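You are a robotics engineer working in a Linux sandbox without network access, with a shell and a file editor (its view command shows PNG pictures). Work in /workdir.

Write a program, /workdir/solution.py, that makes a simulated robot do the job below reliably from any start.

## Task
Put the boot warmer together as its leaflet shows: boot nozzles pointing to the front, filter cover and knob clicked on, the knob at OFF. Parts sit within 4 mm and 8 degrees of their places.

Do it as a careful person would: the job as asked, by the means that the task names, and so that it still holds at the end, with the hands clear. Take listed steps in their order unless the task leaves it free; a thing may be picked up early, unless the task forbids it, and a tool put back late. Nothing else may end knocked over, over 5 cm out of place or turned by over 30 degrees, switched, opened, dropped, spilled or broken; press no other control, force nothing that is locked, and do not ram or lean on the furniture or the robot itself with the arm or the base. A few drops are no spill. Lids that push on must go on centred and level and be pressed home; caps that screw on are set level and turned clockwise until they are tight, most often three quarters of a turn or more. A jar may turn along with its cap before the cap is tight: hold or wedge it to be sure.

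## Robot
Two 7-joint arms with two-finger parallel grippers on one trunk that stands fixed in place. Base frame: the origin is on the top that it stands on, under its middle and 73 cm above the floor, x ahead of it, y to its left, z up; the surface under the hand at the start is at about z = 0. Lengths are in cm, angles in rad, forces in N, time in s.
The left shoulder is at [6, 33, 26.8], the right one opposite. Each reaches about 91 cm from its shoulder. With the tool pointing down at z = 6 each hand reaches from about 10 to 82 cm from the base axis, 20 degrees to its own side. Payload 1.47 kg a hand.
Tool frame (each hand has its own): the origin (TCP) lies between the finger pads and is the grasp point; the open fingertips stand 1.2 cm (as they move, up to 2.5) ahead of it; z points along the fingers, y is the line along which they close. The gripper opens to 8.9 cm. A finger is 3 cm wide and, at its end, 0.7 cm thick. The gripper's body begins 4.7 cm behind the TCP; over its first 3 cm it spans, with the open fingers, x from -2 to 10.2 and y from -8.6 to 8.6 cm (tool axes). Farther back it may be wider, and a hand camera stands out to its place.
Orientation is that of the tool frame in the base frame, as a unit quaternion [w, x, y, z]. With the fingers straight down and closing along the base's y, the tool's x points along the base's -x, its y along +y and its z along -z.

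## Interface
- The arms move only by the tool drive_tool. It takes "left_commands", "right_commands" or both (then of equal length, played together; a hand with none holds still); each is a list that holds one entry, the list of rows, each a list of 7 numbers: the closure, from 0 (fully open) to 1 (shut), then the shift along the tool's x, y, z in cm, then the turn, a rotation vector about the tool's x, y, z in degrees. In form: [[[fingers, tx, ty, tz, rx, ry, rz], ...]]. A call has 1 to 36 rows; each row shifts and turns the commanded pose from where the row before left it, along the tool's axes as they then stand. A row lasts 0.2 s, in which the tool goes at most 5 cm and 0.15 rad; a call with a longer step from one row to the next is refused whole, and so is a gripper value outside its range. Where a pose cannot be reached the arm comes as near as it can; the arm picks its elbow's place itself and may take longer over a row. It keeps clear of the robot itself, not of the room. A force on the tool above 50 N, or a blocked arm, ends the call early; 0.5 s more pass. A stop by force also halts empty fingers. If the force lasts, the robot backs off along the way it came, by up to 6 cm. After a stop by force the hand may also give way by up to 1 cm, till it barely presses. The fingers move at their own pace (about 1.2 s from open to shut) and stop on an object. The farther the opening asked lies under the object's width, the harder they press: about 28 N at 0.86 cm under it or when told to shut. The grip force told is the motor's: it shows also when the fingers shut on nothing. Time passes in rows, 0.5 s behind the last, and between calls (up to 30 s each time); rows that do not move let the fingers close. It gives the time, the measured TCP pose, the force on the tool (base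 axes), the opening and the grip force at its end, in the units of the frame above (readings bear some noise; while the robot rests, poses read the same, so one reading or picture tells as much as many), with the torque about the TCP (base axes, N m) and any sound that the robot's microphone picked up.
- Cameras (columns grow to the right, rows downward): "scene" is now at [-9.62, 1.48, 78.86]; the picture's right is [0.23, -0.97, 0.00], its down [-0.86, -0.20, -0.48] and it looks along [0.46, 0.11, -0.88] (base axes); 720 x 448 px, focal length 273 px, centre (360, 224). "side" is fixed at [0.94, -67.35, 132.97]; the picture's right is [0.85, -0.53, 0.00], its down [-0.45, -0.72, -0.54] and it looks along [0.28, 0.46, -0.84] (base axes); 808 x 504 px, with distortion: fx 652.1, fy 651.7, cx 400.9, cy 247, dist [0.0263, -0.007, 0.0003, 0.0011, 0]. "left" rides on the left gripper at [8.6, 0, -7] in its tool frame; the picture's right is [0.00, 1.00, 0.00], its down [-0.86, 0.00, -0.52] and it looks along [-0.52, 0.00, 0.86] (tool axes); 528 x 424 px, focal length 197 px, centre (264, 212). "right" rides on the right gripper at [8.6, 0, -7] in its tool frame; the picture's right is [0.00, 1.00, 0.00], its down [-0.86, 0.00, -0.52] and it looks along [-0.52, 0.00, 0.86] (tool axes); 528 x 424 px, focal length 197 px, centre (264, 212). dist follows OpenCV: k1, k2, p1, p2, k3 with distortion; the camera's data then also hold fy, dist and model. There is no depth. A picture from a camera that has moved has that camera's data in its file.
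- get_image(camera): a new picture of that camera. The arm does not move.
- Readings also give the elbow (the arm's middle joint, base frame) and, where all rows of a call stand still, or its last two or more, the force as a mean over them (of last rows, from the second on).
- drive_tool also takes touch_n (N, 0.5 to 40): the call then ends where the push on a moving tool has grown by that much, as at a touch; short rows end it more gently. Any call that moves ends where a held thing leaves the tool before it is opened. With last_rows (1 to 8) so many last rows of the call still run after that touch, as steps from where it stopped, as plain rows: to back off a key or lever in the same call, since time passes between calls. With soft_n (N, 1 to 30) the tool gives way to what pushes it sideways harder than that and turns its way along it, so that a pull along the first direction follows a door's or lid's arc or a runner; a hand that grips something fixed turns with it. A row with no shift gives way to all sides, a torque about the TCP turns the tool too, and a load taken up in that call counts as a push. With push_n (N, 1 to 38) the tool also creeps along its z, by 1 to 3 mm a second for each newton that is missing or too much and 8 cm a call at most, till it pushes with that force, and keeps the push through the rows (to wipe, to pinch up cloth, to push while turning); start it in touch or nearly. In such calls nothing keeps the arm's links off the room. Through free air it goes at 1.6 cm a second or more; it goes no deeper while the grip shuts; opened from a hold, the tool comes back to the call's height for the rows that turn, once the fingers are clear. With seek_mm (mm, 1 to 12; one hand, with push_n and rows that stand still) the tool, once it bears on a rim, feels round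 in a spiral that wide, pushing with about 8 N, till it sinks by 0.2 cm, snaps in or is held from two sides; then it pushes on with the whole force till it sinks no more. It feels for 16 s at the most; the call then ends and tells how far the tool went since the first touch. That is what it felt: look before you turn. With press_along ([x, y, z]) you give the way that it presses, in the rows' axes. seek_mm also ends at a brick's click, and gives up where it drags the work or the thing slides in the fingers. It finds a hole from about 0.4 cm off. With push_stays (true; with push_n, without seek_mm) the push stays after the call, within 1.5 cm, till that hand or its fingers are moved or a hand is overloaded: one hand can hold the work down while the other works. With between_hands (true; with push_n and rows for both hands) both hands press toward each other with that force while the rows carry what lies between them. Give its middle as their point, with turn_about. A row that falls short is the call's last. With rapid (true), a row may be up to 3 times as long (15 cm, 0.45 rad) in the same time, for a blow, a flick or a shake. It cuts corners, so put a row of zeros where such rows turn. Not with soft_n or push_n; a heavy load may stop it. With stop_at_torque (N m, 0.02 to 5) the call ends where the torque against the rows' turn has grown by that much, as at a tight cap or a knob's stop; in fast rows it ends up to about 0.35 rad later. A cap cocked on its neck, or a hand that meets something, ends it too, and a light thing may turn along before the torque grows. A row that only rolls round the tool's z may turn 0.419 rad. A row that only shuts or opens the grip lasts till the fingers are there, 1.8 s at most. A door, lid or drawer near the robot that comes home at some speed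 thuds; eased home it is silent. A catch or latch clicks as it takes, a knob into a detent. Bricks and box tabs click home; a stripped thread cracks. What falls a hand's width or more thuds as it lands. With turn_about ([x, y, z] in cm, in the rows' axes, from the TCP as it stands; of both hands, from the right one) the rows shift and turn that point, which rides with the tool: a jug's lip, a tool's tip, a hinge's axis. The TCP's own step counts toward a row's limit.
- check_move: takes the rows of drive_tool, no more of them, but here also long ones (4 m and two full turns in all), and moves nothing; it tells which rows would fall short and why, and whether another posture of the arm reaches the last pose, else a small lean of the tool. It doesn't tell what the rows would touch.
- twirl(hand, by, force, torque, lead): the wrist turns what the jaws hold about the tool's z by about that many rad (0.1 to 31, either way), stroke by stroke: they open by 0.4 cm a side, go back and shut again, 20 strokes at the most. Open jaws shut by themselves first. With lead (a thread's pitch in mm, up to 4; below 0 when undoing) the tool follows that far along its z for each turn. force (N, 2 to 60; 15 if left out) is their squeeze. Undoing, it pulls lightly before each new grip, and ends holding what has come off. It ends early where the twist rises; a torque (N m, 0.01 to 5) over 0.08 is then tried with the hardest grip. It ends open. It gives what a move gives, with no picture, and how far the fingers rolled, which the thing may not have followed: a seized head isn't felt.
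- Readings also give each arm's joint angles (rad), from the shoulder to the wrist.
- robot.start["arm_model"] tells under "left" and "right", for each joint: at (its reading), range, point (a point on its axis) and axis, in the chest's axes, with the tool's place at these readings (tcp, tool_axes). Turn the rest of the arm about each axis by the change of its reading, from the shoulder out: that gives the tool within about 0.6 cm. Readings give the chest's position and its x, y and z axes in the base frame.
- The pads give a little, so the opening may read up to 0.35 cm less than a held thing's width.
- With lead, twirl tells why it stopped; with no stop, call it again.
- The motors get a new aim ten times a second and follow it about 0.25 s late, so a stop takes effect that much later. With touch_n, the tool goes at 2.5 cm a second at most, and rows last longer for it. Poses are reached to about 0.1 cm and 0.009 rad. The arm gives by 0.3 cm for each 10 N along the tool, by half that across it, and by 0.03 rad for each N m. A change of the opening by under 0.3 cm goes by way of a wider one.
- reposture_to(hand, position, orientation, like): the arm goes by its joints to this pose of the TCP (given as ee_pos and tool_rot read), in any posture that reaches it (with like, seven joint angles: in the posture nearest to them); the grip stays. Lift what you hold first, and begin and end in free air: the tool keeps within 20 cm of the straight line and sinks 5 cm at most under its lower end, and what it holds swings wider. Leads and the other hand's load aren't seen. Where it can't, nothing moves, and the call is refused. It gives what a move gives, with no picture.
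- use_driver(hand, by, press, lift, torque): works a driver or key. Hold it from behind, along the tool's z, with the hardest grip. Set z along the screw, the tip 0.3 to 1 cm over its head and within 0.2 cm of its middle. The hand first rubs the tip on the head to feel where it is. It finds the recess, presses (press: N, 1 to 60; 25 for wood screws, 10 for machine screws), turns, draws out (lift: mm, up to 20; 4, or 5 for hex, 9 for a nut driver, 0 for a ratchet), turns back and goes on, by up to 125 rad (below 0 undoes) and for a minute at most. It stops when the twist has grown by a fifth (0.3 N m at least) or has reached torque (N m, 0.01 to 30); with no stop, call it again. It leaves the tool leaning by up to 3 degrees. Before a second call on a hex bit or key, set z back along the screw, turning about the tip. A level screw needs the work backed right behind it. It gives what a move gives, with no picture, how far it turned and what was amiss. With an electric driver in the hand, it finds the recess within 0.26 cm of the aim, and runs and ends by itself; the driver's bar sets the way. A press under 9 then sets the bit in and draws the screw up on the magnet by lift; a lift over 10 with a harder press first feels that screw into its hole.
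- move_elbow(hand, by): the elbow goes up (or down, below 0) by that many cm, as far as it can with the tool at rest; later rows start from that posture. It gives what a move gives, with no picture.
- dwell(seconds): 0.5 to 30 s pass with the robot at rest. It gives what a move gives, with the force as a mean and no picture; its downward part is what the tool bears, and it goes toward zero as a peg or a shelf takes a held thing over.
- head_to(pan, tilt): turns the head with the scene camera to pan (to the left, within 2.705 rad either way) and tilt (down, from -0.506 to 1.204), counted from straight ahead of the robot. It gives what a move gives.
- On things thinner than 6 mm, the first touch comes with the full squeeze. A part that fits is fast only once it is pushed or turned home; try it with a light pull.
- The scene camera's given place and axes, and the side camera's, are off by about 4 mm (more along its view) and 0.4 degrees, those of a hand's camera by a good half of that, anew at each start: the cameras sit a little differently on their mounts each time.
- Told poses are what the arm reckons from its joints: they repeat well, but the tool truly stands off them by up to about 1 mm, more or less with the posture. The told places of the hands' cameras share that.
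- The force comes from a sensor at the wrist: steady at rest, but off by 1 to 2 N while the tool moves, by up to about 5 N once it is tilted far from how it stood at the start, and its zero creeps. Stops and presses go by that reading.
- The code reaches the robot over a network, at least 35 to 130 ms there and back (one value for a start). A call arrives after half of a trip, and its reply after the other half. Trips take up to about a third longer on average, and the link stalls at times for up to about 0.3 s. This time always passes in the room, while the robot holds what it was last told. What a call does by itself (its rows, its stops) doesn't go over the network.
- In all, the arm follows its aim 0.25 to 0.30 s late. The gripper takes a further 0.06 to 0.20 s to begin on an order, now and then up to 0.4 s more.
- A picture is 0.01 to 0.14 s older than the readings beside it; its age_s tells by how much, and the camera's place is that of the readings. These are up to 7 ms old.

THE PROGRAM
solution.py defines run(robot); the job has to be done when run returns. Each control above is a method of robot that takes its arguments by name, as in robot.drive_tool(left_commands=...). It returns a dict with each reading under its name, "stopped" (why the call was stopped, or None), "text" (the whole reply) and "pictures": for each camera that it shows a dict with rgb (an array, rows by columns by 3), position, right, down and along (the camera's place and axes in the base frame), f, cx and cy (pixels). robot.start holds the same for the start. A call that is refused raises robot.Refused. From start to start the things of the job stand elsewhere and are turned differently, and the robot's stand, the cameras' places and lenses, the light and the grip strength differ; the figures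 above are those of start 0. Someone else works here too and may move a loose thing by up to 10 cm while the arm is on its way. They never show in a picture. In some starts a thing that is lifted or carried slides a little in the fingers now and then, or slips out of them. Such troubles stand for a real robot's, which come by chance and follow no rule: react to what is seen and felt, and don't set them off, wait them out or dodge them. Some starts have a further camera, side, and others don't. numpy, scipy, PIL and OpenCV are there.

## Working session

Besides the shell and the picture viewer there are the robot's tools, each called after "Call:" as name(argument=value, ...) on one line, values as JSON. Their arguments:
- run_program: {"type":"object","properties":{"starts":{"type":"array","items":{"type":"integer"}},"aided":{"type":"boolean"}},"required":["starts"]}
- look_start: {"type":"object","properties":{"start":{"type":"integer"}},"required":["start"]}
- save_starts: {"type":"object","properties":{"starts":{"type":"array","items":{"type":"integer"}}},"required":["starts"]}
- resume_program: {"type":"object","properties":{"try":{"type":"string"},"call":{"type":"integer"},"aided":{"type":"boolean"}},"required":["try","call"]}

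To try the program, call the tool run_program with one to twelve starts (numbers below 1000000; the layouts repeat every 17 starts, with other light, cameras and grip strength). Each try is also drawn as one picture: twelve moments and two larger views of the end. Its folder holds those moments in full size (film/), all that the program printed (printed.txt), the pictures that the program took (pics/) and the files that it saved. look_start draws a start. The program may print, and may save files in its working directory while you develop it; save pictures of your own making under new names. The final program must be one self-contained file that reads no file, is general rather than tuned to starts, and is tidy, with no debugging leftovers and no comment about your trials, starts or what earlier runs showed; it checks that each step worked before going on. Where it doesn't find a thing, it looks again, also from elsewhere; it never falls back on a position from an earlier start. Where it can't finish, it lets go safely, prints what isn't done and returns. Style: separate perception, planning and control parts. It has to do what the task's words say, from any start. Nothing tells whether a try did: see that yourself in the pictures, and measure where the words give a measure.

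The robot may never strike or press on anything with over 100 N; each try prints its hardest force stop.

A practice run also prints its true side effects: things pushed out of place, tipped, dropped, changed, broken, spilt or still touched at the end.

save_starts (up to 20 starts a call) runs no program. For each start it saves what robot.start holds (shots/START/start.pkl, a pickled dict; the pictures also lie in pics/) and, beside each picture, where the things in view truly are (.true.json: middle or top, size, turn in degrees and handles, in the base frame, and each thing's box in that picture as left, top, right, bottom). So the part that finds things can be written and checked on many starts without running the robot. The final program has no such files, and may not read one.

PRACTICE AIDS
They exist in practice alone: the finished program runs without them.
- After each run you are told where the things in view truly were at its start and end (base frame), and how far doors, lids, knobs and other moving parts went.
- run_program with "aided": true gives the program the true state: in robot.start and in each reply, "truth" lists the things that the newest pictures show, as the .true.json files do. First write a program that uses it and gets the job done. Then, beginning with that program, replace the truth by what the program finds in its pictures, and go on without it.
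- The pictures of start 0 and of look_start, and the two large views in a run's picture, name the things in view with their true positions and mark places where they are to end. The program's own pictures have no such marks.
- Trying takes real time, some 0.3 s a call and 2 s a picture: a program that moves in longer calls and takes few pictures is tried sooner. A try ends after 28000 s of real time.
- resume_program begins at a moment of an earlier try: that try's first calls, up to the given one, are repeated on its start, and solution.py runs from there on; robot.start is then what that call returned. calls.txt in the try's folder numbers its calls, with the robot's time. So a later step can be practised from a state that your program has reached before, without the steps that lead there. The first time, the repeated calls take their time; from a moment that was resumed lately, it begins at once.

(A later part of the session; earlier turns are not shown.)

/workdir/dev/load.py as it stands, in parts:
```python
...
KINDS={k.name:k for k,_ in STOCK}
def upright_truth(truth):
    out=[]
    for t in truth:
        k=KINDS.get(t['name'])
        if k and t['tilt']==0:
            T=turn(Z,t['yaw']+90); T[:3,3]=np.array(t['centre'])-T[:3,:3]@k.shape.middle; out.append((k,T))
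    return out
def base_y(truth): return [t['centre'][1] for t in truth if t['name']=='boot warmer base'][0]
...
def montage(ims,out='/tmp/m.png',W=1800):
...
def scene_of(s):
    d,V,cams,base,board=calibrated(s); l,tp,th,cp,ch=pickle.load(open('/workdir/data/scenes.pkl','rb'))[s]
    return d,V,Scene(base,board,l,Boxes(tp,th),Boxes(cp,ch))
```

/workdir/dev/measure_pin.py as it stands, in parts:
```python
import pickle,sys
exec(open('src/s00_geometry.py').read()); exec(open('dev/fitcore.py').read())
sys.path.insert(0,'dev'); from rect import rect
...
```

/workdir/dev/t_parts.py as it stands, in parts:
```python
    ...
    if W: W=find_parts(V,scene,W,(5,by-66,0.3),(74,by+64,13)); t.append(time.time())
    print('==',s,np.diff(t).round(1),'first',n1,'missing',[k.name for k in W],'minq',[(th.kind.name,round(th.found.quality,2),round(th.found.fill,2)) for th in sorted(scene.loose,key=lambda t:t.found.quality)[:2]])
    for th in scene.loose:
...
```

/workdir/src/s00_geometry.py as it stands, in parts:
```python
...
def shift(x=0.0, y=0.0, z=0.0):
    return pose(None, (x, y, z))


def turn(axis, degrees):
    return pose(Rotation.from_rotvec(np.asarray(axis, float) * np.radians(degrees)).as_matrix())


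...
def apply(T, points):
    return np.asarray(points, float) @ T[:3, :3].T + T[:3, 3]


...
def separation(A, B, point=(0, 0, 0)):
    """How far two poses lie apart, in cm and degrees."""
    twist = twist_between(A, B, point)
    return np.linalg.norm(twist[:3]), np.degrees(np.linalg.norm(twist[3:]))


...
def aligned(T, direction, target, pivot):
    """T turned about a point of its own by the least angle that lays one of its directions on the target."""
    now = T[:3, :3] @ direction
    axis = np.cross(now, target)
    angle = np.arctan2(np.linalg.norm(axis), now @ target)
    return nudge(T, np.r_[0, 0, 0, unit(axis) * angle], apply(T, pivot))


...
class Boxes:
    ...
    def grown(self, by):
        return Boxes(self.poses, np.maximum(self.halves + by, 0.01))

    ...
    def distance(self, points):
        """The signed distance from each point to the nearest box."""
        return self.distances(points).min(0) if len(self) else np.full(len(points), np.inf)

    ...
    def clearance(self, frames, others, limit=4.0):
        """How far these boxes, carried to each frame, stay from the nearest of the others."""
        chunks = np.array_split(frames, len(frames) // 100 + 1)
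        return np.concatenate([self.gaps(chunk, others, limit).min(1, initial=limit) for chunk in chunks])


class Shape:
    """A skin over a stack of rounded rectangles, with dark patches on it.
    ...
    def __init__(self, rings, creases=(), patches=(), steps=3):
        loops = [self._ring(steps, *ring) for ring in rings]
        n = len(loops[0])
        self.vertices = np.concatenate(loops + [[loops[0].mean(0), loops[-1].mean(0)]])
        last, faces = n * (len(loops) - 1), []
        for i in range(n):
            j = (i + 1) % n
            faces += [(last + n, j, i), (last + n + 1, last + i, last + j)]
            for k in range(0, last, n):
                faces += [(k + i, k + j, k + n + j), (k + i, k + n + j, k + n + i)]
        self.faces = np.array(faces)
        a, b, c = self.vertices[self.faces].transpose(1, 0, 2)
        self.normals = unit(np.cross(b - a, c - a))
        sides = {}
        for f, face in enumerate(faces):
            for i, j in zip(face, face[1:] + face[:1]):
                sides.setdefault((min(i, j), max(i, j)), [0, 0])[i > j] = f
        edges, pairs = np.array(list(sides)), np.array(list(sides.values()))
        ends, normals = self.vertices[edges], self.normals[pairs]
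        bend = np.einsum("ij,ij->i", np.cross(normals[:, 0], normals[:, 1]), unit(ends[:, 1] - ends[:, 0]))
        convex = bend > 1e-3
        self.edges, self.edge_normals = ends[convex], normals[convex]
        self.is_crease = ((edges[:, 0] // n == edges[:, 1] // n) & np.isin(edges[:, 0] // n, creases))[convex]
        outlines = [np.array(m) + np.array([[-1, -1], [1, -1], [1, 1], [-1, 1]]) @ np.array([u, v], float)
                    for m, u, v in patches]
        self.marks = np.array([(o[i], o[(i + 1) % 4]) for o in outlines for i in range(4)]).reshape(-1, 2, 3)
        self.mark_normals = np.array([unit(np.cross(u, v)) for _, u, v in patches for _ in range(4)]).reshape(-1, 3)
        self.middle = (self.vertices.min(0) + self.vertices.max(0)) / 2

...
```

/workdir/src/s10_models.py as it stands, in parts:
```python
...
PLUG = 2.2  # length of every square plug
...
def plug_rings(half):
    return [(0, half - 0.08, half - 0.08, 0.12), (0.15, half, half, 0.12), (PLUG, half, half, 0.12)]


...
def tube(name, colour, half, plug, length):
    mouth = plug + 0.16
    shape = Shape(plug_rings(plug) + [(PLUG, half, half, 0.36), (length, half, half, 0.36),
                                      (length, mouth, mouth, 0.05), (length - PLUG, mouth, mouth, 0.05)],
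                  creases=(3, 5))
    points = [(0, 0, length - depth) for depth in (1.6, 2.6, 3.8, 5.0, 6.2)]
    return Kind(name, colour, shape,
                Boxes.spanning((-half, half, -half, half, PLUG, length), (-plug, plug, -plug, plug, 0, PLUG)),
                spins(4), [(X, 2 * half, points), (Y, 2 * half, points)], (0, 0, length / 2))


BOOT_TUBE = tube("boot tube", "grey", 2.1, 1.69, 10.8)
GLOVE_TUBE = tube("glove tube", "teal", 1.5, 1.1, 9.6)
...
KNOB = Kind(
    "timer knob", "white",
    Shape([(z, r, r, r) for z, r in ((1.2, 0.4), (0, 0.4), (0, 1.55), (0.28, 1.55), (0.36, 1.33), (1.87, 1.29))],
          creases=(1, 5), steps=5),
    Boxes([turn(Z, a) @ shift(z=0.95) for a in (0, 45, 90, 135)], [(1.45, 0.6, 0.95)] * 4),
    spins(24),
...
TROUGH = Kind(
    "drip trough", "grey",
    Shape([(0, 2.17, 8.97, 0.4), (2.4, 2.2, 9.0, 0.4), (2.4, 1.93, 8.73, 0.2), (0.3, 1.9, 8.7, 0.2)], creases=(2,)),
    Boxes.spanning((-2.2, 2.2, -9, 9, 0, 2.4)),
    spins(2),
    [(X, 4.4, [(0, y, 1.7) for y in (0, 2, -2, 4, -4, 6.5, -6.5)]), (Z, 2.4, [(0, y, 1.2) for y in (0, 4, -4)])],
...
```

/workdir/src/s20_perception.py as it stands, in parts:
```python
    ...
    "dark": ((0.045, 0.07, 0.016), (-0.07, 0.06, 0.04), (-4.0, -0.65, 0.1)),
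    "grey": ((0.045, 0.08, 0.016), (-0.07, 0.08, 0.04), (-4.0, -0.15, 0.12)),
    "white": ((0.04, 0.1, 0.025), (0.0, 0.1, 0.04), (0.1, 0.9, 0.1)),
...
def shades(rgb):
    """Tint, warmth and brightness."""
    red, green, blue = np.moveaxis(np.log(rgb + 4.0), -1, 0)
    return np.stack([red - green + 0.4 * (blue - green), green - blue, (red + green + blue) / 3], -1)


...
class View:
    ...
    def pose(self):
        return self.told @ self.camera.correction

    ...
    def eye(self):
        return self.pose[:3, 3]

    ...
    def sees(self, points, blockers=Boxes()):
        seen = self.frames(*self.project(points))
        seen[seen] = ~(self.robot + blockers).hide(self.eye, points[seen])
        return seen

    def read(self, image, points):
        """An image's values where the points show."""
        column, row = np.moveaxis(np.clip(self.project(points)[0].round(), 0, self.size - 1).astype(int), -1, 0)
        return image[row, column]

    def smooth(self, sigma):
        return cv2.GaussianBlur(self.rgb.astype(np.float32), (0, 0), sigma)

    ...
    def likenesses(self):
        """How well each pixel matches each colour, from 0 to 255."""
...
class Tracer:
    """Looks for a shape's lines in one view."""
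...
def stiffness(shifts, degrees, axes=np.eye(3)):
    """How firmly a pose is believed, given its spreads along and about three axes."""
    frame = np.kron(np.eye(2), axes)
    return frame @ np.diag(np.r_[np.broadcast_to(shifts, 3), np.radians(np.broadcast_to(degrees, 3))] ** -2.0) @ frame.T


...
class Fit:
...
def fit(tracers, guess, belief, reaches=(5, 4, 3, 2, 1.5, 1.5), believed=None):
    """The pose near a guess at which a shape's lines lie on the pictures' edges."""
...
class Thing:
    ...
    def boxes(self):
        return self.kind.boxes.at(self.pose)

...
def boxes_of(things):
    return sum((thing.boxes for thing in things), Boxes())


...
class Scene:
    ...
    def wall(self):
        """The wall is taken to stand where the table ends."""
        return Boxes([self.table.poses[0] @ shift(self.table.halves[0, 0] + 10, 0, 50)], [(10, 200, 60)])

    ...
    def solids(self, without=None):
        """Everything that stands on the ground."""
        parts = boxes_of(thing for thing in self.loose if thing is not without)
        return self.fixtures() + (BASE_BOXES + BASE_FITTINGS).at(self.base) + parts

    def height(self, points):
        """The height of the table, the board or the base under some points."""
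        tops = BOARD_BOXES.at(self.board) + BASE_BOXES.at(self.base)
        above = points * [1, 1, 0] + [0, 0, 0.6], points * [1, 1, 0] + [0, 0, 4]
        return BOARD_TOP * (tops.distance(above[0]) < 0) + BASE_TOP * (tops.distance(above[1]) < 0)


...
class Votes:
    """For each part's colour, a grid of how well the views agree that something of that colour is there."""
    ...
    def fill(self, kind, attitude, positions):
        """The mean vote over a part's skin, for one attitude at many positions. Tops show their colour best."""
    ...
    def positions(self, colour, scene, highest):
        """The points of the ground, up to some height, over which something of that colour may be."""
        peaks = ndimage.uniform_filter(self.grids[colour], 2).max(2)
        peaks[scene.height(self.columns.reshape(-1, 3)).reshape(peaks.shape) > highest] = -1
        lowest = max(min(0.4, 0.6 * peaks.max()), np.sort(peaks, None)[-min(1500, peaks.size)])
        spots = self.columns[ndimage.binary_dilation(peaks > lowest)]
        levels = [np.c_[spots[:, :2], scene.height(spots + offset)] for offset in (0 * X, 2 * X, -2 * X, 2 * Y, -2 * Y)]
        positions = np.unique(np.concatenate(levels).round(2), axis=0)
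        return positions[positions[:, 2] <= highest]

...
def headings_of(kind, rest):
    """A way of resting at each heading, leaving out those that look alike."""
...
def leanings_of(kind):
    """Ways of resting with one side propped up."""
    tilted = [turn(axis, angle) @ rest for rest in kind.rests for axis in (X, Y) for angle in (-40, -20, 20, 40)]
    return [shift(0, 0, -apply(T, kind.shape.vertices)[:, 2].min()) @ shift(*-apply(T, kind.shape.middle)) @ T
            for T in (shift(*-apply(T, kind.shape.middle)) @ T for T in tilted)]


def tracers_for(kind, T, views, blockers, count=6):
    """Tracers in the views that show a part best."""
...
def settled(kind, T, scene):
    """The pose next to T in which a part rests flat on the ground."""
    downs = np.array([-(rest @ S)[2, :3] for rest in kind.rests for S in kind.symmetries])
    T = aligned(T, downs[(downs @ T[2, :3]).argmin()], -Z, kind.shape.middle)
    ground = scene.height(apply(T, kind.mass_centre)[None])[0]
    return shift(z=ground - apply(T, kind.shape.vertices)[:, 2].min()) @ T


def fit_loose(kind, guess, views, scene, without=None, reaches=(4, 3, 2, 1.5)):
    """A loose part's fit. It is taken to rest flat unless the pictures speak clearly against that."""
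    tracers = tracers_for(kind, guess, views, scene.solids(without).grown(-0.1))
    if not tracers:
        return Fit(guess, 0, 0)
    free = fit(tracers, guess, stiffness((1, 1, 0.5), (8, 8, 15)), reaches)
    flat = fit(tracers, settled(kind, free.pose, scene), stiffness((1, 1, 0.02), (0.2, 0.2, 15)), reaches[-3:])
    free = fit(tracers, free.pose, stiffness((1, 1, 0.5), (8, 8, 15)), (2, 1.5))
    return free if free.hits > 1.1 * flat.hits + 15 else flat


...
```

View /tmp/m.png

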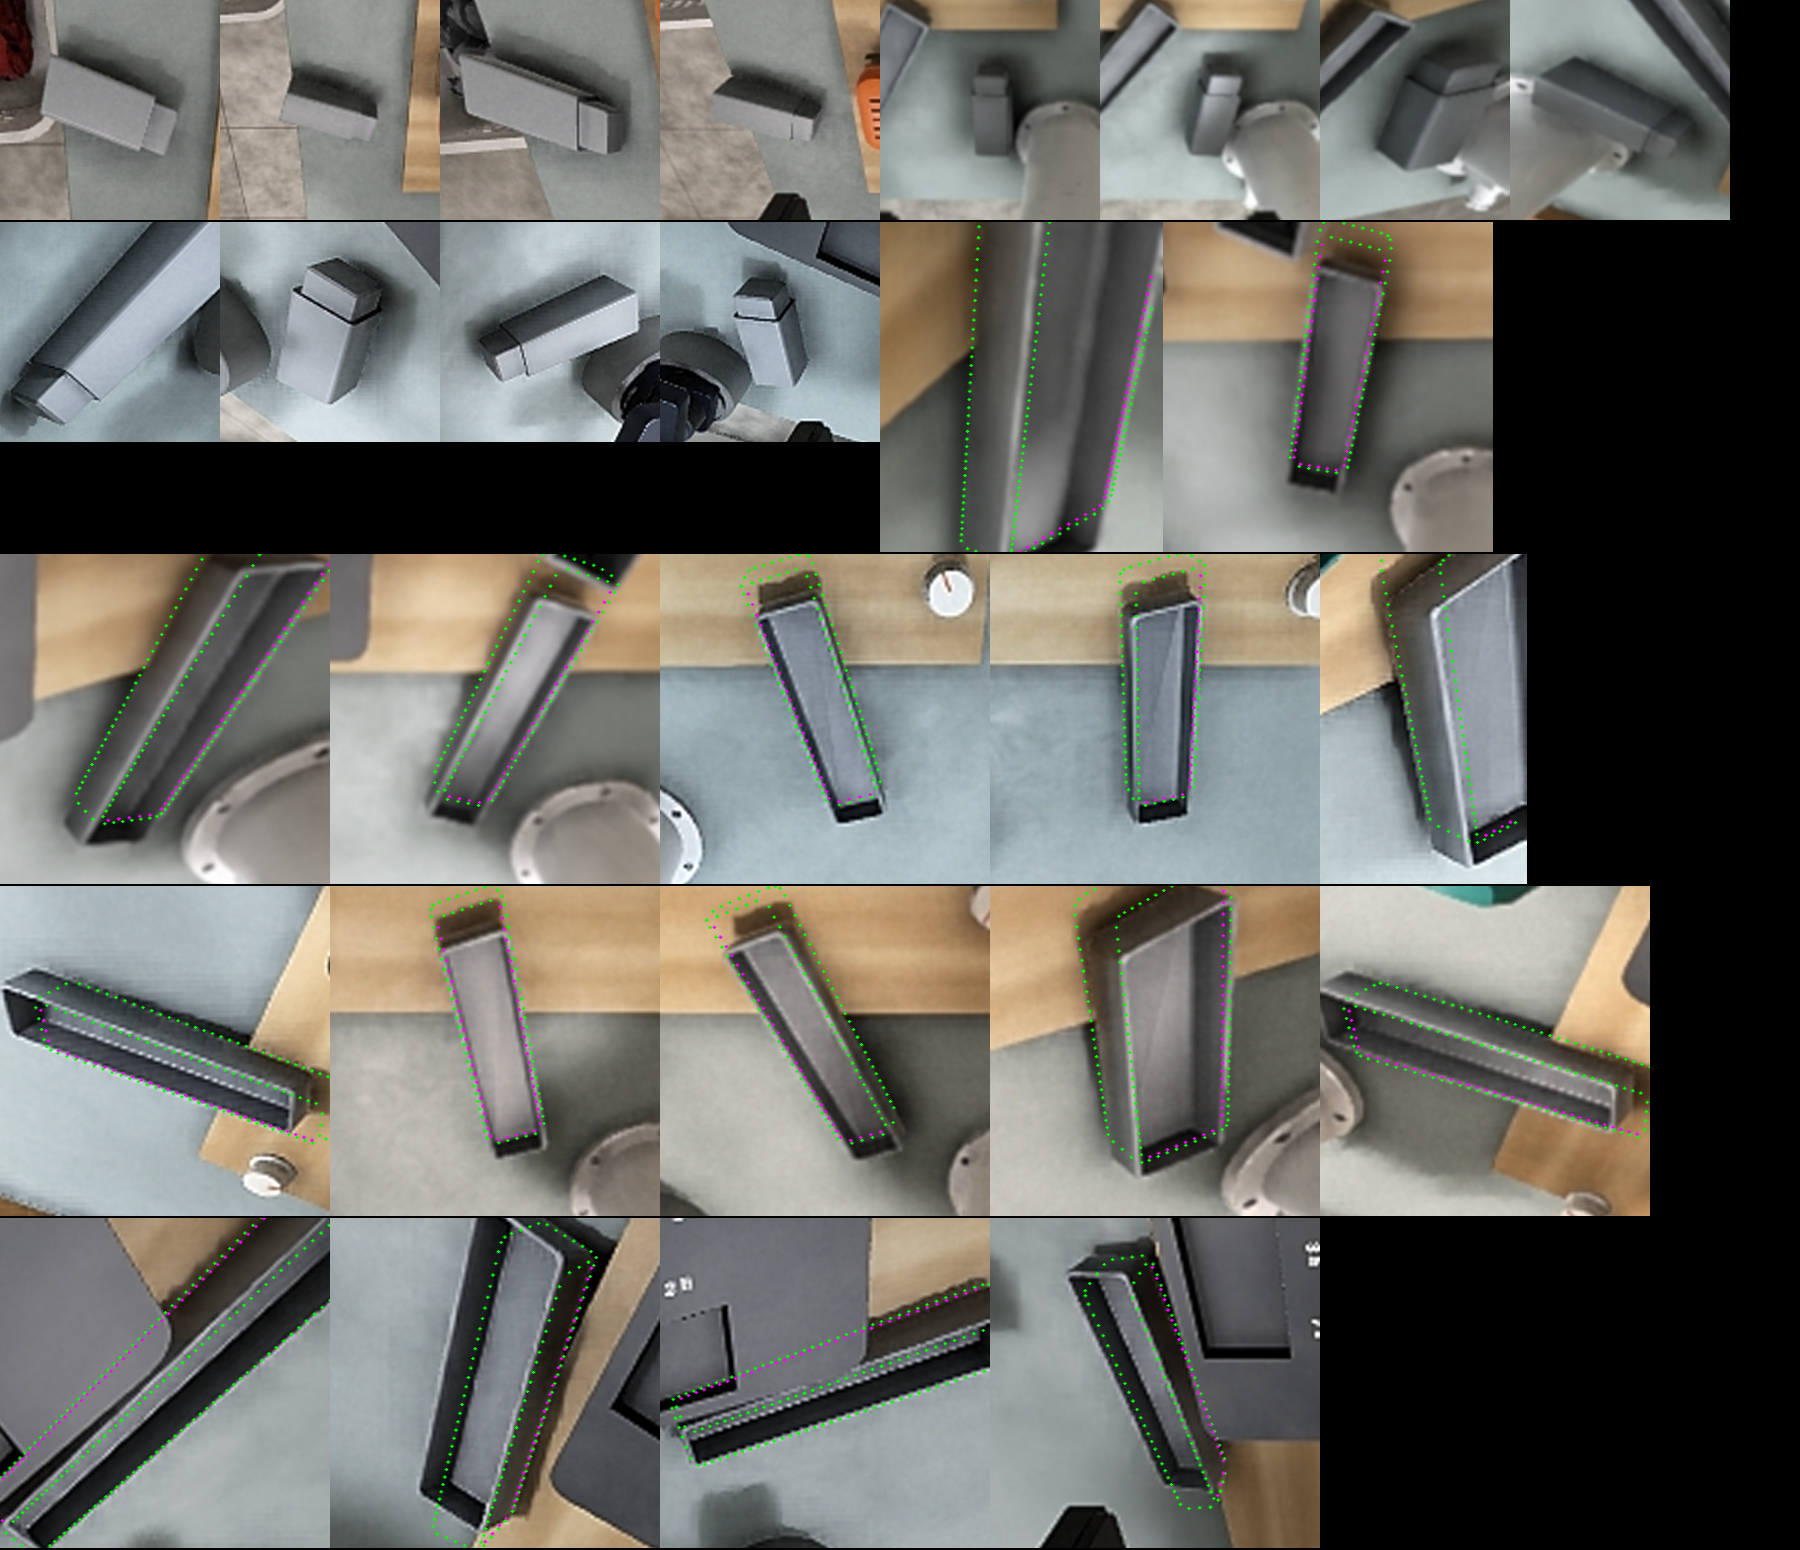

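```bash
cd /workdir; cat > /tmp/a.py <<'E'
exec(open('/workdir/dev/load.py').read())
ims=[]
for s,name in ((0,'boot tube'),(9,'boot tube'),(12,'boot tube'),(12,'drip trough'),(13,'drip trough')):
    d,V,scene=scene_of(s); P=[Thing(KINDS[n],T) for n,T in pickle.load(open(f'/workdir/data/parts{s}.pkl','rb'))]
    tr=max((x for x in d['truth'] if x['name']==name),key=lambda x:min(np.linalg.norm(x['centre']-p.middle) for p in P))
    c=np.array(tr['centre']); print(s,tr['name'],c)
    vs=[v for v in V if v.sees(c[None],scene.solids())[0]]; vs.sort(key=lambda v:np.linalg.norm(v.eye-c))
    for v in vs[:7]:
        print('   ',v.hand,v.tag,(shades(v.read(v.smooth(1.5),c[None]+[0,0,1.5*(name=='boot tube')]))-v.camera.table)[0].round(3).tolist(),{n:int(v.read(v.likenesses[n],c[None]+[0,0,1.5*(name=='boot tube')])[0]) for n in('table','grey','white')})
    by=base_y(d['truth']); votes=Votes(V,scene,(5,by-66,0.3),(74,by+64,13))
    g=votes.grids['grey']; im=np.hstack([np.clip(128+127*x,0,255).astype(np.uint8)[::-1,::-1] for x in (g[:,:,5],g.max(2))]); ims.append(cv2.cvtColor(cv2.resize(im,None,fx=2,fy=2,interpolation=cv2.INTER_NEAREST),cv2.COLOR_GRAY2BGR))
montage(ims,W=1800)
E
python /tmp/a.py
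```

```text
0 boot tube [35.2 55.4  2.1]
    left near [0.05299999937415123, -0.03799999877810478, 0.004000000189989805] {'table': 0, 'grey': 114, 'white': 98}
    left far [0.0560000017285347, -0.03400000184774399, 0.10999999940395355] {'table': 0, 'grey': 21, 'white': 181}
    left near [0.04899999871850014, -0.03200000151991844, 0.035999998450279236] {'table': 1, 'grey': 76, 'white': 152}
    left far [0.050999999046325684, -0.028999999165534973, 0.10000000149011612] {'table': 1, 'grey': 28, 'white': 205}
    left far [0.04899999871850014, -0.028999999165534973, -0.10100000351667404] {'table': 1, 'grey': 235, 'white': 25}
    left base [0.050999999046325684, -0.03400000184774399, 0.09200000017881393] {'table': 0, 'grey': 35, 'white': 172}
    left base [0.05000000074505806, -0.03200000151991844, 0.050999999046325684] {'table': 1, 'grey': 49, 'white': 178}
9 boot tube [ 11.6 -24.2   2.1]
    right near [0.04600000008940697, -0.014999999664723873, -0.44699999690055847] {'table': 3, 'grey': 255, 'white': 0}
    right near [0.04600000008940697, -0.02199999988079071, -0.2150000035762787] {'table': 3, 'grey': 255, 'white': 1}
    right base [0.04699999839067459, -0.019999999552965164, -0.453000009059906] {'table': 5, 'grey': 255, 'white': 0}
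    right base [0.039000000804662704, -0.014999999664723873, -0.4189999997615814] {'table': 22, 'grey': 239, 'white': 0}
    right near [0.05000000074505806, -0.020999999716877937, -0.2619999945163727] {'table': 1, 'grey': 255, 'white': 0}
    left near [0.054999999701976776, -0.04500000178813934, 0.20000000298023224] {'table': 0, 'grey': 3, 'white': 137}
    right base [0.04500000178813934, -0.023000000044703484, -0.42800000309944153] {'table': 6, 'grey': 255, 'white': 0}
12 boot tube [10.6 -6.2  2.1]
    right base [0.05400000140070915, -0.017999999225139618, 0.2329999953508377] {'table': 0, 'grey': 1, 'white': 229}
    left base [0.04600000008940697, -0.03400000184774399, -0.014999999664723873] {'table': 1, 'grey': 135, 'white': 92}
    left base [0.054999999701976776, -0.02800000086426735, 0.125] {'table': 0, 'grey': 17, 'white': 204}
    right base [0.050999999046325684, -0.03099999949336052, 0.16500000655651093] {'table': 0, 'grey': 8, 'white': 188}
    right base [0.04800000041723251, -0.028999999165534973, 0.13500000536441803] {'table': 0, 'grey': 14, 'white': 197}
    right near [0.04899999871850014, -0.026000000536441803, 0.1550000011920929] {'table': 1, 'grey': 10, 'white': 205}
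    left base [0.05000000074505806, -0.03500000014901161, 0.06599999964237213] {'table': 0, 'grey': 46, 'white': 170}
12 drip trough [ 17.6 -50.9   2.1]
    right near [0.05000000074505806, -0.04100000113248825, -0.04699999839067459] {'table': 1, 'grey': 191, 'white': 45}
    right near [0.041999999433755875, -0.041999999433755875, -0.15000000596046448] {'table': 8, 'grey': 247, 'white': 7}
    left base [0.03999999910593033, -0.04600000008940697, -0.09600000083446503] {'table': 5, 'grey': 223, 'white': 20}
    left base [0.04100000113248825, -0.054999999701976776, -0.3019999861717224] {'table': 1, 'grey': 254, 'white': 0}
    left base [0.04100000113248825, -0.04699999839067459, -0.3540000021457672] {'table': 2, 'grey': 255, 'white': 0}
    right far [0.041999999433755875, -0.04699999839067459, -0.13899999856948853] {'table': 3, 'grey': 253, 'white': 6}
    right far [0.05000000074505806, -0.04800000041723251, -0.14800000190734863] {'table': 0, 'grey': 254, 'white': 6}
13 drip trough [ 18.7 -18.6   2.1]
    right near [0.05299999937415123, -0.028999999165534973, 0.006000000052154064] {'table': 0, 'grey': 102, 'white': 137}
    right near [0.04500000178813934, -0.03700000047683716, -0.30799999833106995] {'table': 2, 'grey': 255, 'white': 0}
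    right base [0.04699999839067459, -0.03400000184774399, -0.19300000369548798] {'table': 1, 'grey': 255, 'white': 3}
    right base [0.04500000178813934, -0.03799999877810478, -0.39500001072883606] {'table': 2, 'grey': 255, 'white': 0}
    left base [0.026000000536441803, -0.007000000216066837, -0.8790000081062317] {'table': 125, 'grey': 178, 'white': 0}
    left near [0.04399999976158142, -0.012000000104308128, -0.8579999804496765] {'table': 5, 'grey': 255, 'white': 0}
    left base [0.04600000008940697, -0.02800000086426735, -0.875] {'table': 0, 'grey': 255, 'white': 0}
```

View /tmp/m.png

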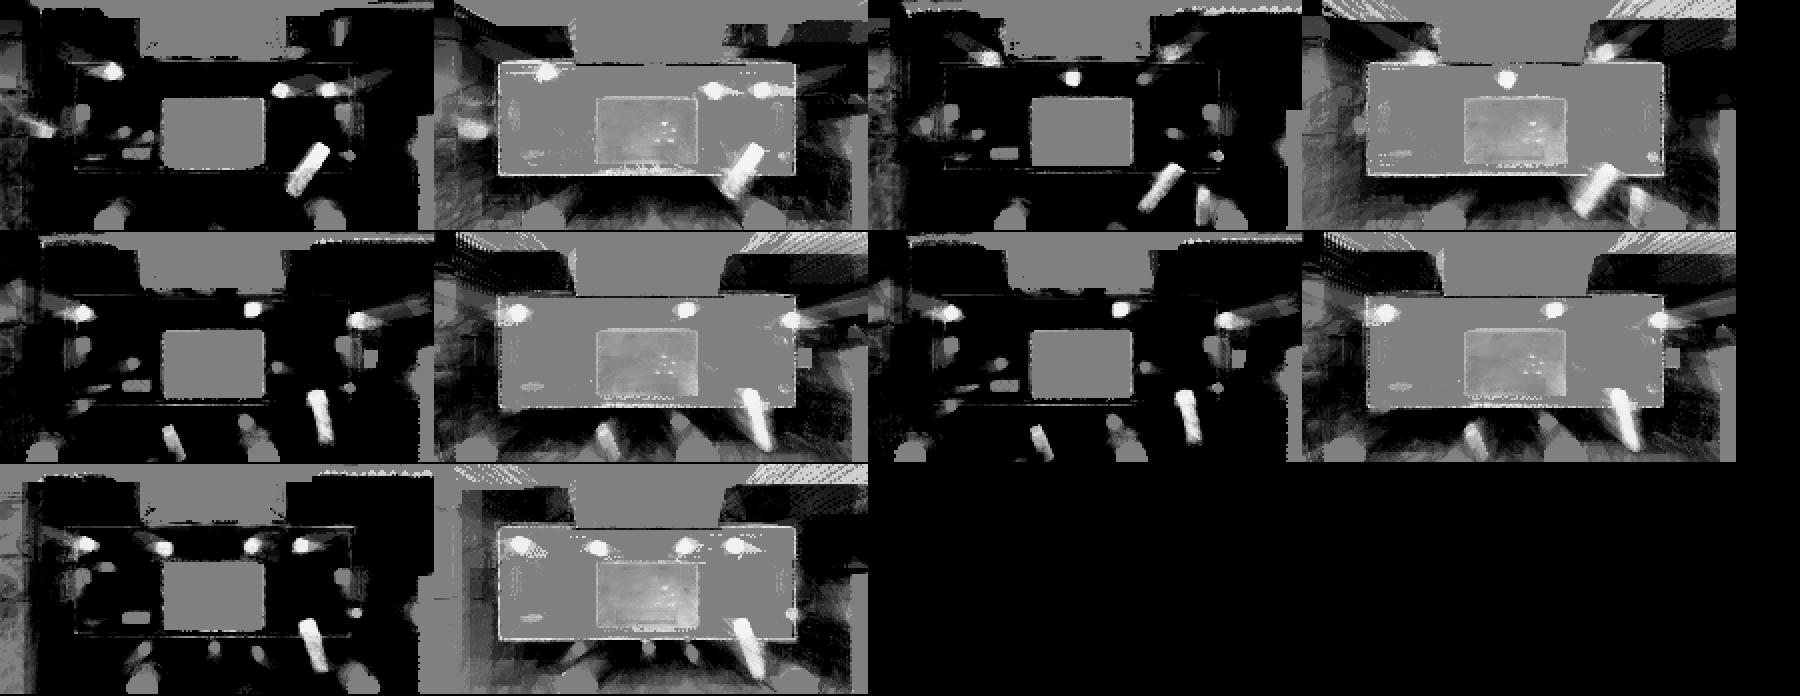

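```bash
cd /workdir; python - <<'E'
p='src/s20_perception.py'; s=open(p).read()
s=s.replace('''"grey": ((0.045, 0.08, 0.016), (-0.07, 0.08, 0.04), (-4.0, -0.15, 0.12)),''','''"grey": ((0.045, 0.08, 0.016), (-0.07, 0.08, 0.04), (-4.0, 0.12, 0.12)),''')
i=s.index('        peaks = ndimage.uniform_filter(self.grids[colour], 2).max(2)'); j=s.index('        levels = [np.c_[spots')
s=s[:i]+'''        columns = self.columns.reshape(-1, 3)
        ground = scene.height(columns).reshape(*self.columns.shape[:2], 1)
        over = self.low[2] + self.STEP * np.arange(self.grids[colour].shape[2]) - ground
        votes = ndimage.uniform_filter(self.grids[colour], (3, 3, 1) if colour == "grey" else (2, 2, 1))
        peaks = np.where((over > 1) & (ground <= highest), votes, -1).max(2)
        peaks[((scene.table.distance(columns - 2 * Z) > 0) | (scene.wall.distance(columns) < 3)).reshape(peaks.shape)] = -1
        lowest = max(min(0.3, 0.6 * peaks.max()), np.sort(peaks, None)[-min(1800, peaks.size)])
        spots = self.columns[ndimage.binary_dilation(peaks > lowest)]
'''+s[j:]
i=s.index('def fit_loose(')
s=s[:i]+'''def fit_loose(kind, guess, views, scene, without=None, reaches=(3, 2, 1.5)):
    """A loose part's fit. It is taken to rest flat unless the pictures speak clearly against that."""
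    tracers = tracers_for(kind, guess, views, scene.solids(without).grown(-0.1))
    if not tracers:
        return Fit(guess, 0, 0)
    free = fit(tracers, guess, stiffness((1, 1, 0.5), (8, 8, 15)), reaches + (1.5,))
    flat = fit(tracers, settled(kind, free.pose, scene), stiffness((1, 1, 0.02), (0.2, 0.2, 15)), (3, 2, 1.5))
    return free if free.hits > 1.1 * flat.hits + 15 else flat


def polish(kind, T, views, scene, without=None):
    """The best fit around a pose: outlines can mislead by a wall's width, or about which end is which."""
    tracers = tracers_for(kind, T, views, scene.solids(without).grown(-0.1), 4)
    if not tracers:
        return Fit(T, 0, 0)
    middle, sizes = kind.shape.middle, np.ptp(kind.shape.vertices, axis=0)
    length = np.eye(3)[sizes.argmax()]
    changes = [shift(*d * axis) for axis in np.eye(3) for d in (-0.6, 0.6)] + [turn(X, 180), turn(Y, 180), pose()]
    changes += [shift(*d * length) for d in (-2.2, -1.3, 1.3, 2.2)] + [turn(length, a) for a in (-30, -14, 14, 30)]
    guesses = [T @ shift(*middle) @ change @ shift(*-middle) for change in changes]
    guesses.append(settled(kind, aligned(T, Z, Z, middle), scene))

    def appeal(found):
        return found.quality + 0.05 * (found.pose[2, 2] > 0.9)

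    rough = sorted((fit(tracers, guess, stiffness((1, 1, 0.5), (8, 8, 15)), (4, 3, 2, 1.5)) for guess in guesses), key=appeal)
    return max((fit_loose(kind, guess, views, scene, without) for guess in (T, rough[-1].pose, rough[-2].pose)), key=appeal)


def find_parts(views, scene, wanted, low, high, thorough=False):
    """Searches a region for the wanted kinds of parts, adds its finds to the scene, and gives what is still wanted.

    A thorough search also takes in the top of the base, and parts that lean on something.
    """
    votes, wanted, candidates = Votes(views, scene, low, high), list(wanted), []
    solids = scene.solids()
    tall = solids[solids.poses[:, 2, 3] > 2.5]
    for kind in dict.fromkeys(wanted):
        positions = votes.positions(kind.colour, scene, 10 if thorough else 2)
        count = 3 * wanted.count(kind) + 6
        guesses = [guess for rest in kind.rests + (leanings_of(kind) if thorough else [])
                   for guess in votes.guesses(kind, headings_of(kind, rest), positions, tall, count)]
        for _, guess in sorted(guesses, key=lambda pair: -pair[0])[:count * (6 if thorough else 3)]:
            tracers = tracers_for(kind, guess, views, solids.grown(-0.1), 4)
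            if tracers:
                candidates.append((kind, fit(tracers, guess, stiffness((1, 1, 0.5), (6, 6, 15)), (4, 3, 2, 1.5))))
    for kind, found in sorted(candidates, key=lambda pair: -pair[1].merit):
        free = kind.boxes.clearance(found.pose[None], boxes_of(scene.loose) + tall, 1)[0] > -0.6
        if kind in wanted and free and found.quality > 0.22:
            found = polish(kind, found.pose, views, scene)
            found.fill = votes.fill(kind, found.pose, np.zeros((1, 3)))[0]
            if found.quality > 0.32 and found.fill > 0.05:
                scene.loose.append(Thing(kind, found.pose))
                scene.loose[-1].found = found
                wanted.remove(kind)
    return wanted
'''
open(p,'w').write(s)
E
sed -i "s/round(th.found.quality,2),round(th.found.fill,2)/round(float(th.found.quality),2),round(float(th.found.fill),2)/" dev/t_parts.py
export OMP_NUM_THREADS=1 OPENBLAS_NUM_THREADS=1
(python dev/t_parts.py 0 1 2 3 4 5 6 7 8 > /tmp/o1 2>&1 &  python dev/t_parts.py 9 10 11 12 13 14 15 16 > /tmp/o2 2>&1; wait); cat /tmp/o1 /tmp/o2
```

```text
== 0 [26.8] first 14 missing [] minq [('timer knob', 0.42, 0.82), ('glove tube', 0.51, 0.78)]
== 1 [29.4] first 14 missing [] minq [('timer knob', 0.45, 0.71), ('glove tube', 0.51, 0.84)]
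  air filter    [26.8 26.5  3.7] err 0.63 q 0.63 n 289 fill 0.64 tilt 12/0
== 2 [28.8  3.1] first 13 missing [] minq [('timer knob', 0.38, 0.69), ('boot tube', 0.44, 0.32)]
  drip trough   [ 26.4 -25.6   1.9] err 0.66 q 0.63 n 445 fill 0.53 tilt 173/0
  air filter    [27.1 36.6  3.8] err 0.36 q 0.58 n 295 fill 0.74 tilt 11/0
  timer knob    [ 26.8 -39.4   2.1] err 0.20 q 0.38 n 140 fill 0.69 tilt 180/0
== 3 [24.8] first 14 missing [] minq [('timer knob', 0.45, 0.16), ('drip trough', 0.46, 0.18)]
X drip trough   [20.5 -3.7  3. ] err 1.55 q 0.46 n 834 fill 0.18 tilt 91/14
== 4 [22.7] first 14 missing [] minq [('timer knob', 0.38, 0.59), ('glove paddle', 0.42, 0.64)]
  drip trough   [ 18.3 -23.4   2.1] err 0.42 q 0.51 n 816 fill 0.44 tilt 5/5
  air filter    [26.9 36.5  3.8] err 0.54 q 0.60 n 293 fill 0.68 tilt 11/0
== 5 [27.1] first 14 missing [] minq [('timer knob', 0.39, 0.71), ('boot tube', 0.44, 0.57)]
== 6 [24.6] first 14 missing [] minq [('timer knob', 0.39, 0.8), ('boot tube', 0.43, 0.5)]
  drip trough   [ 17.2 -18.6   1.2] err 0.14 q 0.53 n 874 fill 0.37 tilt 4/0
  air filter    [26.9 36.6  3.8] err 0.48 q 0.62 n 295 fill 0.50 tilt 11/0
  glove tube    [21.4 33.1  5.8] err 0.26 q 0.48 n 301 fill 0.69 tilt 2/0
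== 7 [25.7] first 14 missing [] minq [('timer knob', 0.37, 0.58), ('glove tube', 0.48, 0.83)]
  air filter    [27.  36.6  3.6] err 0.47 q 0.64 n 294 fill 0.45 tilt 11/0
== 8 [28.] first 14 missing [] minq [('timer knob', 0.44, 0.72), ('glove tube', 0.54, 0.7)]
== 9 [27.6] first 14 missing [] minq [('timer knob', 0.42, 0.52), ('glove tube', 0.44, 0.56)]
  drip trough   [ 16.8 -11.8   1.9] err 0.29 q 0.45 n 463 fill 0.25 tilt 82/5
  timer knob    [ 26.7 -29.2   2.1] err 0.08 q 0.42 n 136 fill 0.52 tilt 180/0
== 10 [27.5] first 14 missing [] minq [('timer knob', 0.37, 0.74), ('glove tube', 0.42, 0.68)]
  drip trough   [ 26.5 -35.5   2.2] err 0.35 q 0.52 n 834 fill 0.58 tilt 9/0
  air filter    [27.  26.6  3.7] err 0.42 q 0.65 n 294 fill 0.73 tilt 11/0
== 11 [29.] first 14 missing [] minq [('timer knob', 0.37, 0.75), ('boot tube', 0.37, 0.35)]
  drip trough   [ 19.1 -41.1   1.8] err 0.26 q 0.55 n 631 fill 0.46 tilt 4/8
  air filter    [27.  36.6  3.7] err 0.43 q 0.62 n 292 fill 0.62 tilt 11/0
== 12 [24.2] first 14 missing [] minq [('timer knob', 0.46, 0.72), ('glove tube', 0.49, 0.56)]
  air filter    [26.9 16.   3.9] err 0.73 q 0.56 n 281 fill 0.63 tilt 12/0
== 13 [23.7] first 14 missing [] minq [('timer knob', 0.41, 0.39), ('glove tube', 0.48, 0.77)]
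  air filter    [26.9 46.6  3.7] err 0.52 q 0.57 n 317 fill 0.35 tilt 11/0
== 14 [28.5] first 14 missing [] minq [('boot tube', 0.4, 0.33), ('timer knob', 0.43, 0.87)]
  air filter    [26.9 36.6  3.7] err 0.48 q 0.64 n 291 fill 0.52 tilt 12/0
== 15 [24.8] first 14 missing [] minq [('timer knob', 0.43, 0.48), ('boot tube', 0.53, 0.45)]
== 16 [25.7] first 14 missing [] minq [('glove tube', 0.36, 0.7), ('timer knob', 0.37, 0.83)]
  drip trough   [ 17.9 -37.2   1.1] err 0.14 q 0.60 n 606 fill 0.24 tilt 5/0
  air filter    [26.8 31.6  3.7] err 0.56 q 0.63 n 288 fill 0.69 tilt 12/0
```

```bash
cd /workdir; python - <<'E'
p='src/s20_perception.py'; s=open(p).read()
s=s.replace("return found.quality + 0.05 * (found.pose[2, 2] > 0.9)","return found.merit + 0.08 * found.points * (found.pose[2, 2] > 0.9)")
s=s.replace('''    return free if free.hits > 1.1 * flat.hits + 15 else flat
''','''    level = np.ptp(scene.height(apply(free.pose, kind.skin))) == 0
    return free if free.merit > flat.merit + (0.15 * flat.points + 15 if level else 10) else flat
''')
open(p,'w').write(s)
p='src/s00_geometry.py'; s=open(p).read()
s=s.replace('''        convex = bend > 1e-3
        self.edges, self.edge_normals = ends[convex], normals[convex]
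        self.is_crease = ((edges[:, 0] // n == edges[:, 1] // n) & np.isin(edges[:, 0] // n, creases))[convex]
''','''        is_crease = (edges[:, 0] // n == edges[:, 1] // n) & np.isin(edges[:, 0] // n, creases)
        shown = (bend > 1e-3) | is_crease
        self.edges, self.edge_normals, self.is_crease = ends[shown], normals[shown], is_crease[shown]
''')
open(p,'w').write(s)
E
cat > /tmp/a.py <<'E'
exec(open('/workdir/dev/load.py').read())
data=[]
for s in range(17):
    d,V,scene=scene_of(s)
    for k,T in upright_truth(d['truth']):
        if k is TROUGH: data.append((s,[t.view for t in tracers_for(k,T,V,scene.solids())],T,scene.solids().grown(-.1)))
    del d,V
print([x[0] for x in data])
for cre in ((2,),(1,2),(2,3),(1,2,3)):
  for fl,w in ((0.3,0.27),(0.2,0.2),(0.3,0.2),(0.45,0.27),(0.15,0.27)):
    sh=Shape([(0, 2.17, 8.97, 0.4), (2.4, 2.2, 9.0, 0.4), (2.4, 2.2-w, 9-w, 0.2), (fl, 2.17-w, 8.97-w, 0.2)], creases=cre)
    R=[(fit([Tracer(sh,v,B,'grey') for v in V],T,stiffness((1, 1, 0.5), (8, 8, 15)),(3,2,1.5)),T) for s,V,T,B in data]
    print(cre,fl,w,'q %.2f merit %.0f'%(np.mean([r.quality for r,_ in R]),np.mean([r.merit for r,_ in R])),np.mean([separation(r.pose,T,sh.middle) for r,T in R],0))
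E
python /tmp/a.py
```

```text
[0, 1, 2, 5, 6, 7, 8, 10, 14, 15, 16]
(2,) 0.3 0.27 q 0.58 merit 236 [0.07 1.73]
(2,) 0.2 0.2 q 0.58 merit 233 [0.12 2.94]
(2,) 0.3 0.2 q 0.58 merit 233 [0.12 2.94]
(2,) 0.45 0.27 q 0.58 merit 236 [0.07 1.73]
(2,) 0.15 0.27 q 0.58 merit 236 [0.07 1.73]
(1, 2) 0.3 0.27 q 0.60 merit 312 [0.07 0.76]
(1, 2) 0.2 0.2 q 0.56 merit 271 [0.1  1.19]
(1, 2) 0.3 0.2 q 0.56 merit 271 [0.1  1.19]
(1, 2) 0.45 0.27 q 0.60 merit 312 [0.07 0.76]
(1, 2) 0.15 0.27 q 0.60 merit 312 [0.07 0.76]
(2, 3) 0.3 0.27 q 0.56 merit 267 [0.06 1.4 ]
(2, 3) 0.2 0.2 q 0.54 merit 243 [0.11 1.64]
(2, 3) 0.3 0.2 q 0.54 merit 244 [0.12 1.64]
(2, 3) 0.45 0.27 q 0.55 merit 263 [0.07 1.46]
(2, 3) 0.15 0.27 q 0.56 merit 263 [0.06 1.34]
(1, 2, 3) 0.3 0.27 q 0.58 merit 345 [0.07 0.74]
(1, 2, 3) 0.2 0.2 q 0.54 merit 291 [0.09 0.8 ]
(1, 2, 3) 0.3 0.2 q 0.54 merit 293 [0.1  0.85]
(1, 2, 3) 0.45 0.27 q 0.57 merit 338 [0.07 0.74]
(1, 2, 3) 0.15 0.27 q 0.57 merit 338 [0.07 0.65]
```

```bash
cd /workdir; sed -i 's/(0.3, 1.9, 8.7, 0.2)\], creases=(2,))/(0.3, 1.9, 8.7, 0.2)],\n          creases=(1, 2, 3))/' src/s10_models.py
cat > /tmp/a.py <<'E'
exec(open('/workdir/dev/load.py').read())
data={}
for s in range(0,17,2):
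    d,V,scene=scene_of(s)
    for k,T in upright_truth(d['truth']):
        if k in(BOOT_TUBE,GLOVE_TUBE,KNOB): data.setdefault(k,[]).append((s,[t.view for t in tracers_for(k,T,V,scene.solids(),4)],T,scene.solids().grown(-.1)))
    del d,V
def ev(k,sh,lab):
    R=[(fit([Tracer(sh,v,B,k.colour) for v in V],T,stiffness((1, 1, 0.5), (8, 8, 15)),(3,2,1.5)),T) for s,V,T,B in data[k]]
    print(k.name,lab,'q %.2f merit %.0f'%(np.mean([r.quality for r,_ in R]),np.mean([r.merit for r,_ in R])),np.mean([separation(r.pose,T,sh.middle) for r,T in R],0))
for k,half,plug,length in((BOOT_TUBE,2.1,1.69,10.8),(GLOVE_TUBE,1.5,1.1,9.6)):
  for cre in ((3,5),(3,4,5),(3,4,5,6)):
    for m in (0.08,0.16):
        mouth=plug+m
        ev(k,Shape(plug_rings(plug) + [(PLUG, half, half, 0.36), (length, half, half, 0.36),(length, mouth, mouth, 0.05), (length - PLUG, mouth, mouth, 0.05)],creases=cre),(cre,m))
for cre in ((1,5),(1,3,5),(1,3,4,5)):
  for top in (1.22,1.29,1.36):
    ev(KNOB,Shape([(z, r, r, r) for z, r in ((1.2, 0.4), (0, 0.4), (0, 1.55), (0.28, 1.55), (0.36, 1.33), (1.87, top))],creases=cre, steps=5),(cre,top))
E
python /tmp/a.py
```

```text
boot tube ((3, 5), 0.08) q 0.55 merit 101 [0.09 0.53]
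boot tube ((3, 5), 0.16) q 0.48 merit 76 [0.08 0.69]
boot tube ((3, 4, 5), 0.08) q 0.56 merit 123 [0.08 0.53]
boot tube ((3, 4, 5), 0.16) q 0.51 merit 100 [0.08 0.56]
boot tube ((3, 4, 5, 6), 0.08) q 0.54 merit 121 [0.07 0.52]
boot tube ((3, 4, 5, 6), 0.16) q 0.48 merit 93 [0.07 0.56]
glove tube ((3, 5), 0.08) q 0.51 merit 57 [0.08 1.15]
glove tube ((3, 5), 0.16) q 0.46 merit 45 [0.08 1.39]
glove tube ((3, 4, 5), 0.08) q 0.51 merit 68 [0.08 1.  ]
glove tube ((3, 4, 5), 0.16) q 0.47 merit 57 [0.07 1.06]
glove tube ((3, 4, 5, 6), 0.08) q 0.50 merit 66 [0.08 0.96]
glove tube ((3, 4, 5, 6), 0.16) q 0.45 merit 53 [0.07 1.05]
timer knob ((1, 5), 1.22) q 0.36 merit 10 [0.09 8.09]
timer knob ((1, 5), 1.29) q 0.44 merit 21 [0.07 7.2 ]
timer knob ((1, 5), 1.36) q 0.55 merit 33 [0.11 5.18]
timer knob ((1, 3, 5), 1.22) q 0.34 merit 9 [0.09 7.8 ]
timer knob ((1, 3, 5), 1.29) q 0.40 merit 19 [0.07 6.82]
timer knob ((1, 3, 5), 1.36) q 0.49 merit 32 [0.11 5.13]
timer knob ((1, 3, 4, 5), 1.22) q 0.33 merit 9 [0.09 8.48]
timer knob ((1, 3, 4, 5), 1.29) q 0.39 merit 19 [0.09 7.33]
timer knob ((1, 3, 4, 5), 1.36) q 0.46 merit 31 [0.12 5.55]
```

```bash
cd /workdir; sed -i 's/mouth = plug + 0.16/mouth = plug + 0.08/; s/creases=(3, 5))/creases=(3, 4, 5))/' src/s10_models.py
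cat > /tmp/a.py <<'E'
exec(open('/workdir/dev/load.py').read())
data=[]
for s in range(0,17):
    d,V,scene=scene_of(s)
    for k,T in upright_truth(d['truth']):
        if k is KNOB: T[2,3]=1.2; data.append((s,[t.view for t in tracers_for(k,T,V,scene.solids(),4)],T,scene.solids().grown(-.1)))
    if s==0: print([t for t in d['truth'] if t['name']=='timer knob'])
    del d,V
for h in (1.8,1.9,2.0):
  for top in (1.34,1.4,1.46):
   for fl in (1.55,1.62):
    sh=Shape([(z, r, r, r) for z, r in ((1.2, 0.4), (0, 0.4), (0, fl), (0.28, fl), (0.36, top), (h, top))],creases=(1,5), steps=5)
    R=[(fit([Tracer(sh,v,B,'white') for v in V],T,stiffness((1, 1, 0.02), (.2, .2, 15)),(3,2,1.5)),T) for s,V,T,B in data]
    print(h,top,fl,'q %.2f merit %.0f'%(np.mean([r.quality for r,_ in R]),np.mean([r.merit for r,_ in R])),np.mean([(r.pose-T)[:3,3] for r,T in R],0))
E
python /tmp/a.py
python - <<'E'
exec(open('/workdir/dev/load.py').read())
ims=[]
for n in ('knob_pre','knob_hover','knob_seated','knob_after','cover_hover','cover_after','filter_hover','filter_after','trough_hover'):
    d=pickle.load(open(f'/workdir/runs/006_start0/{n}.pkl','rb'))
    if n=='knob_pre': print(type(d), d.keys() if isinstance(d,dict) else len(d))
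    p=d['pic'] if 'pic' in d else d
    if 'pictures' in p: p=list(p['pictures'].values())[0]
    ims.append(p['rgb'][:,:,::-1].copy())
montage(ims,W=1600)
E
```

```text
[{'name': 'timer knob', 'centre': [26.7, -39.2, 2.2], 'size': [3.1, 2.9, 1.9], 'yaw': -65.0, 'tilt': 0, 'foot_top_z': [1.2, 3.1]}]
1.8 1.34 1.55 q 0.46 merit 22 [-0.01  0.01  0.  ]
1.8 1.34 1.62 q 0.48 merit 25 [-0.01  0.    0.  ]
1.8 1.4 1.55 q 0.55 merit 33 [-0.03 -0.01  0.  ]
1.8 1.4 1.62 q 0.57 merit 36 [-0.03 -0.01  0.  ]
1.8 1.46 1.55 q 0.57 merit 36 [-0.03 -0.01  0.  ]
1.8 1.46 1.62 q 0.60 merit 39 [-0.03 -0.01  0.  ]
1.9 1.34 1.55 q 0.47 merit 24 [0.01 0.   0.  ]
1.9 1.34 1.62 q 0.49 merit 27 [ 0.01 -0.    0.  ]
1.9 1.4 1.55 q 0.56 merit 35 [ 0. -0. -0.]
1.9 1.4 1.62 q 0.58 merit 38 [ 0.   -0.01 -0.  ]
1.9 1.46 1.55 q 0.58 merit 37 [-0.01 -0.   -0.  ]
1.9 1.46 1.62 q 0.60 merit 40 [-0.   -0.01 -0.  ]
2.0 1.34 1.55 q 0.48 merit 25 [ 0.04 -0.   -0.  ]
2.0 1.34 1.62 q 0.50 merit 28 [ 0.03 -0.01 -0.  ]
2.0 1.4 1.55 q 0.55 merit 34 [ 0.03 -0.   -0.  ]
2.0 1.4 1.62 q 0.58 merit 37 [ 0.03 -0.01 -0.  ]
2.0 1.46 1.55 q 0.57 merit 35 [ 0.02  0.01 -0.  ]
2.0 1.46 1.62 q 0.59 merit 38 [ 0.02  0.   -0.  ]
<class 'dict'> dict_keys(['pic', 'pose', 'truth'])
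```

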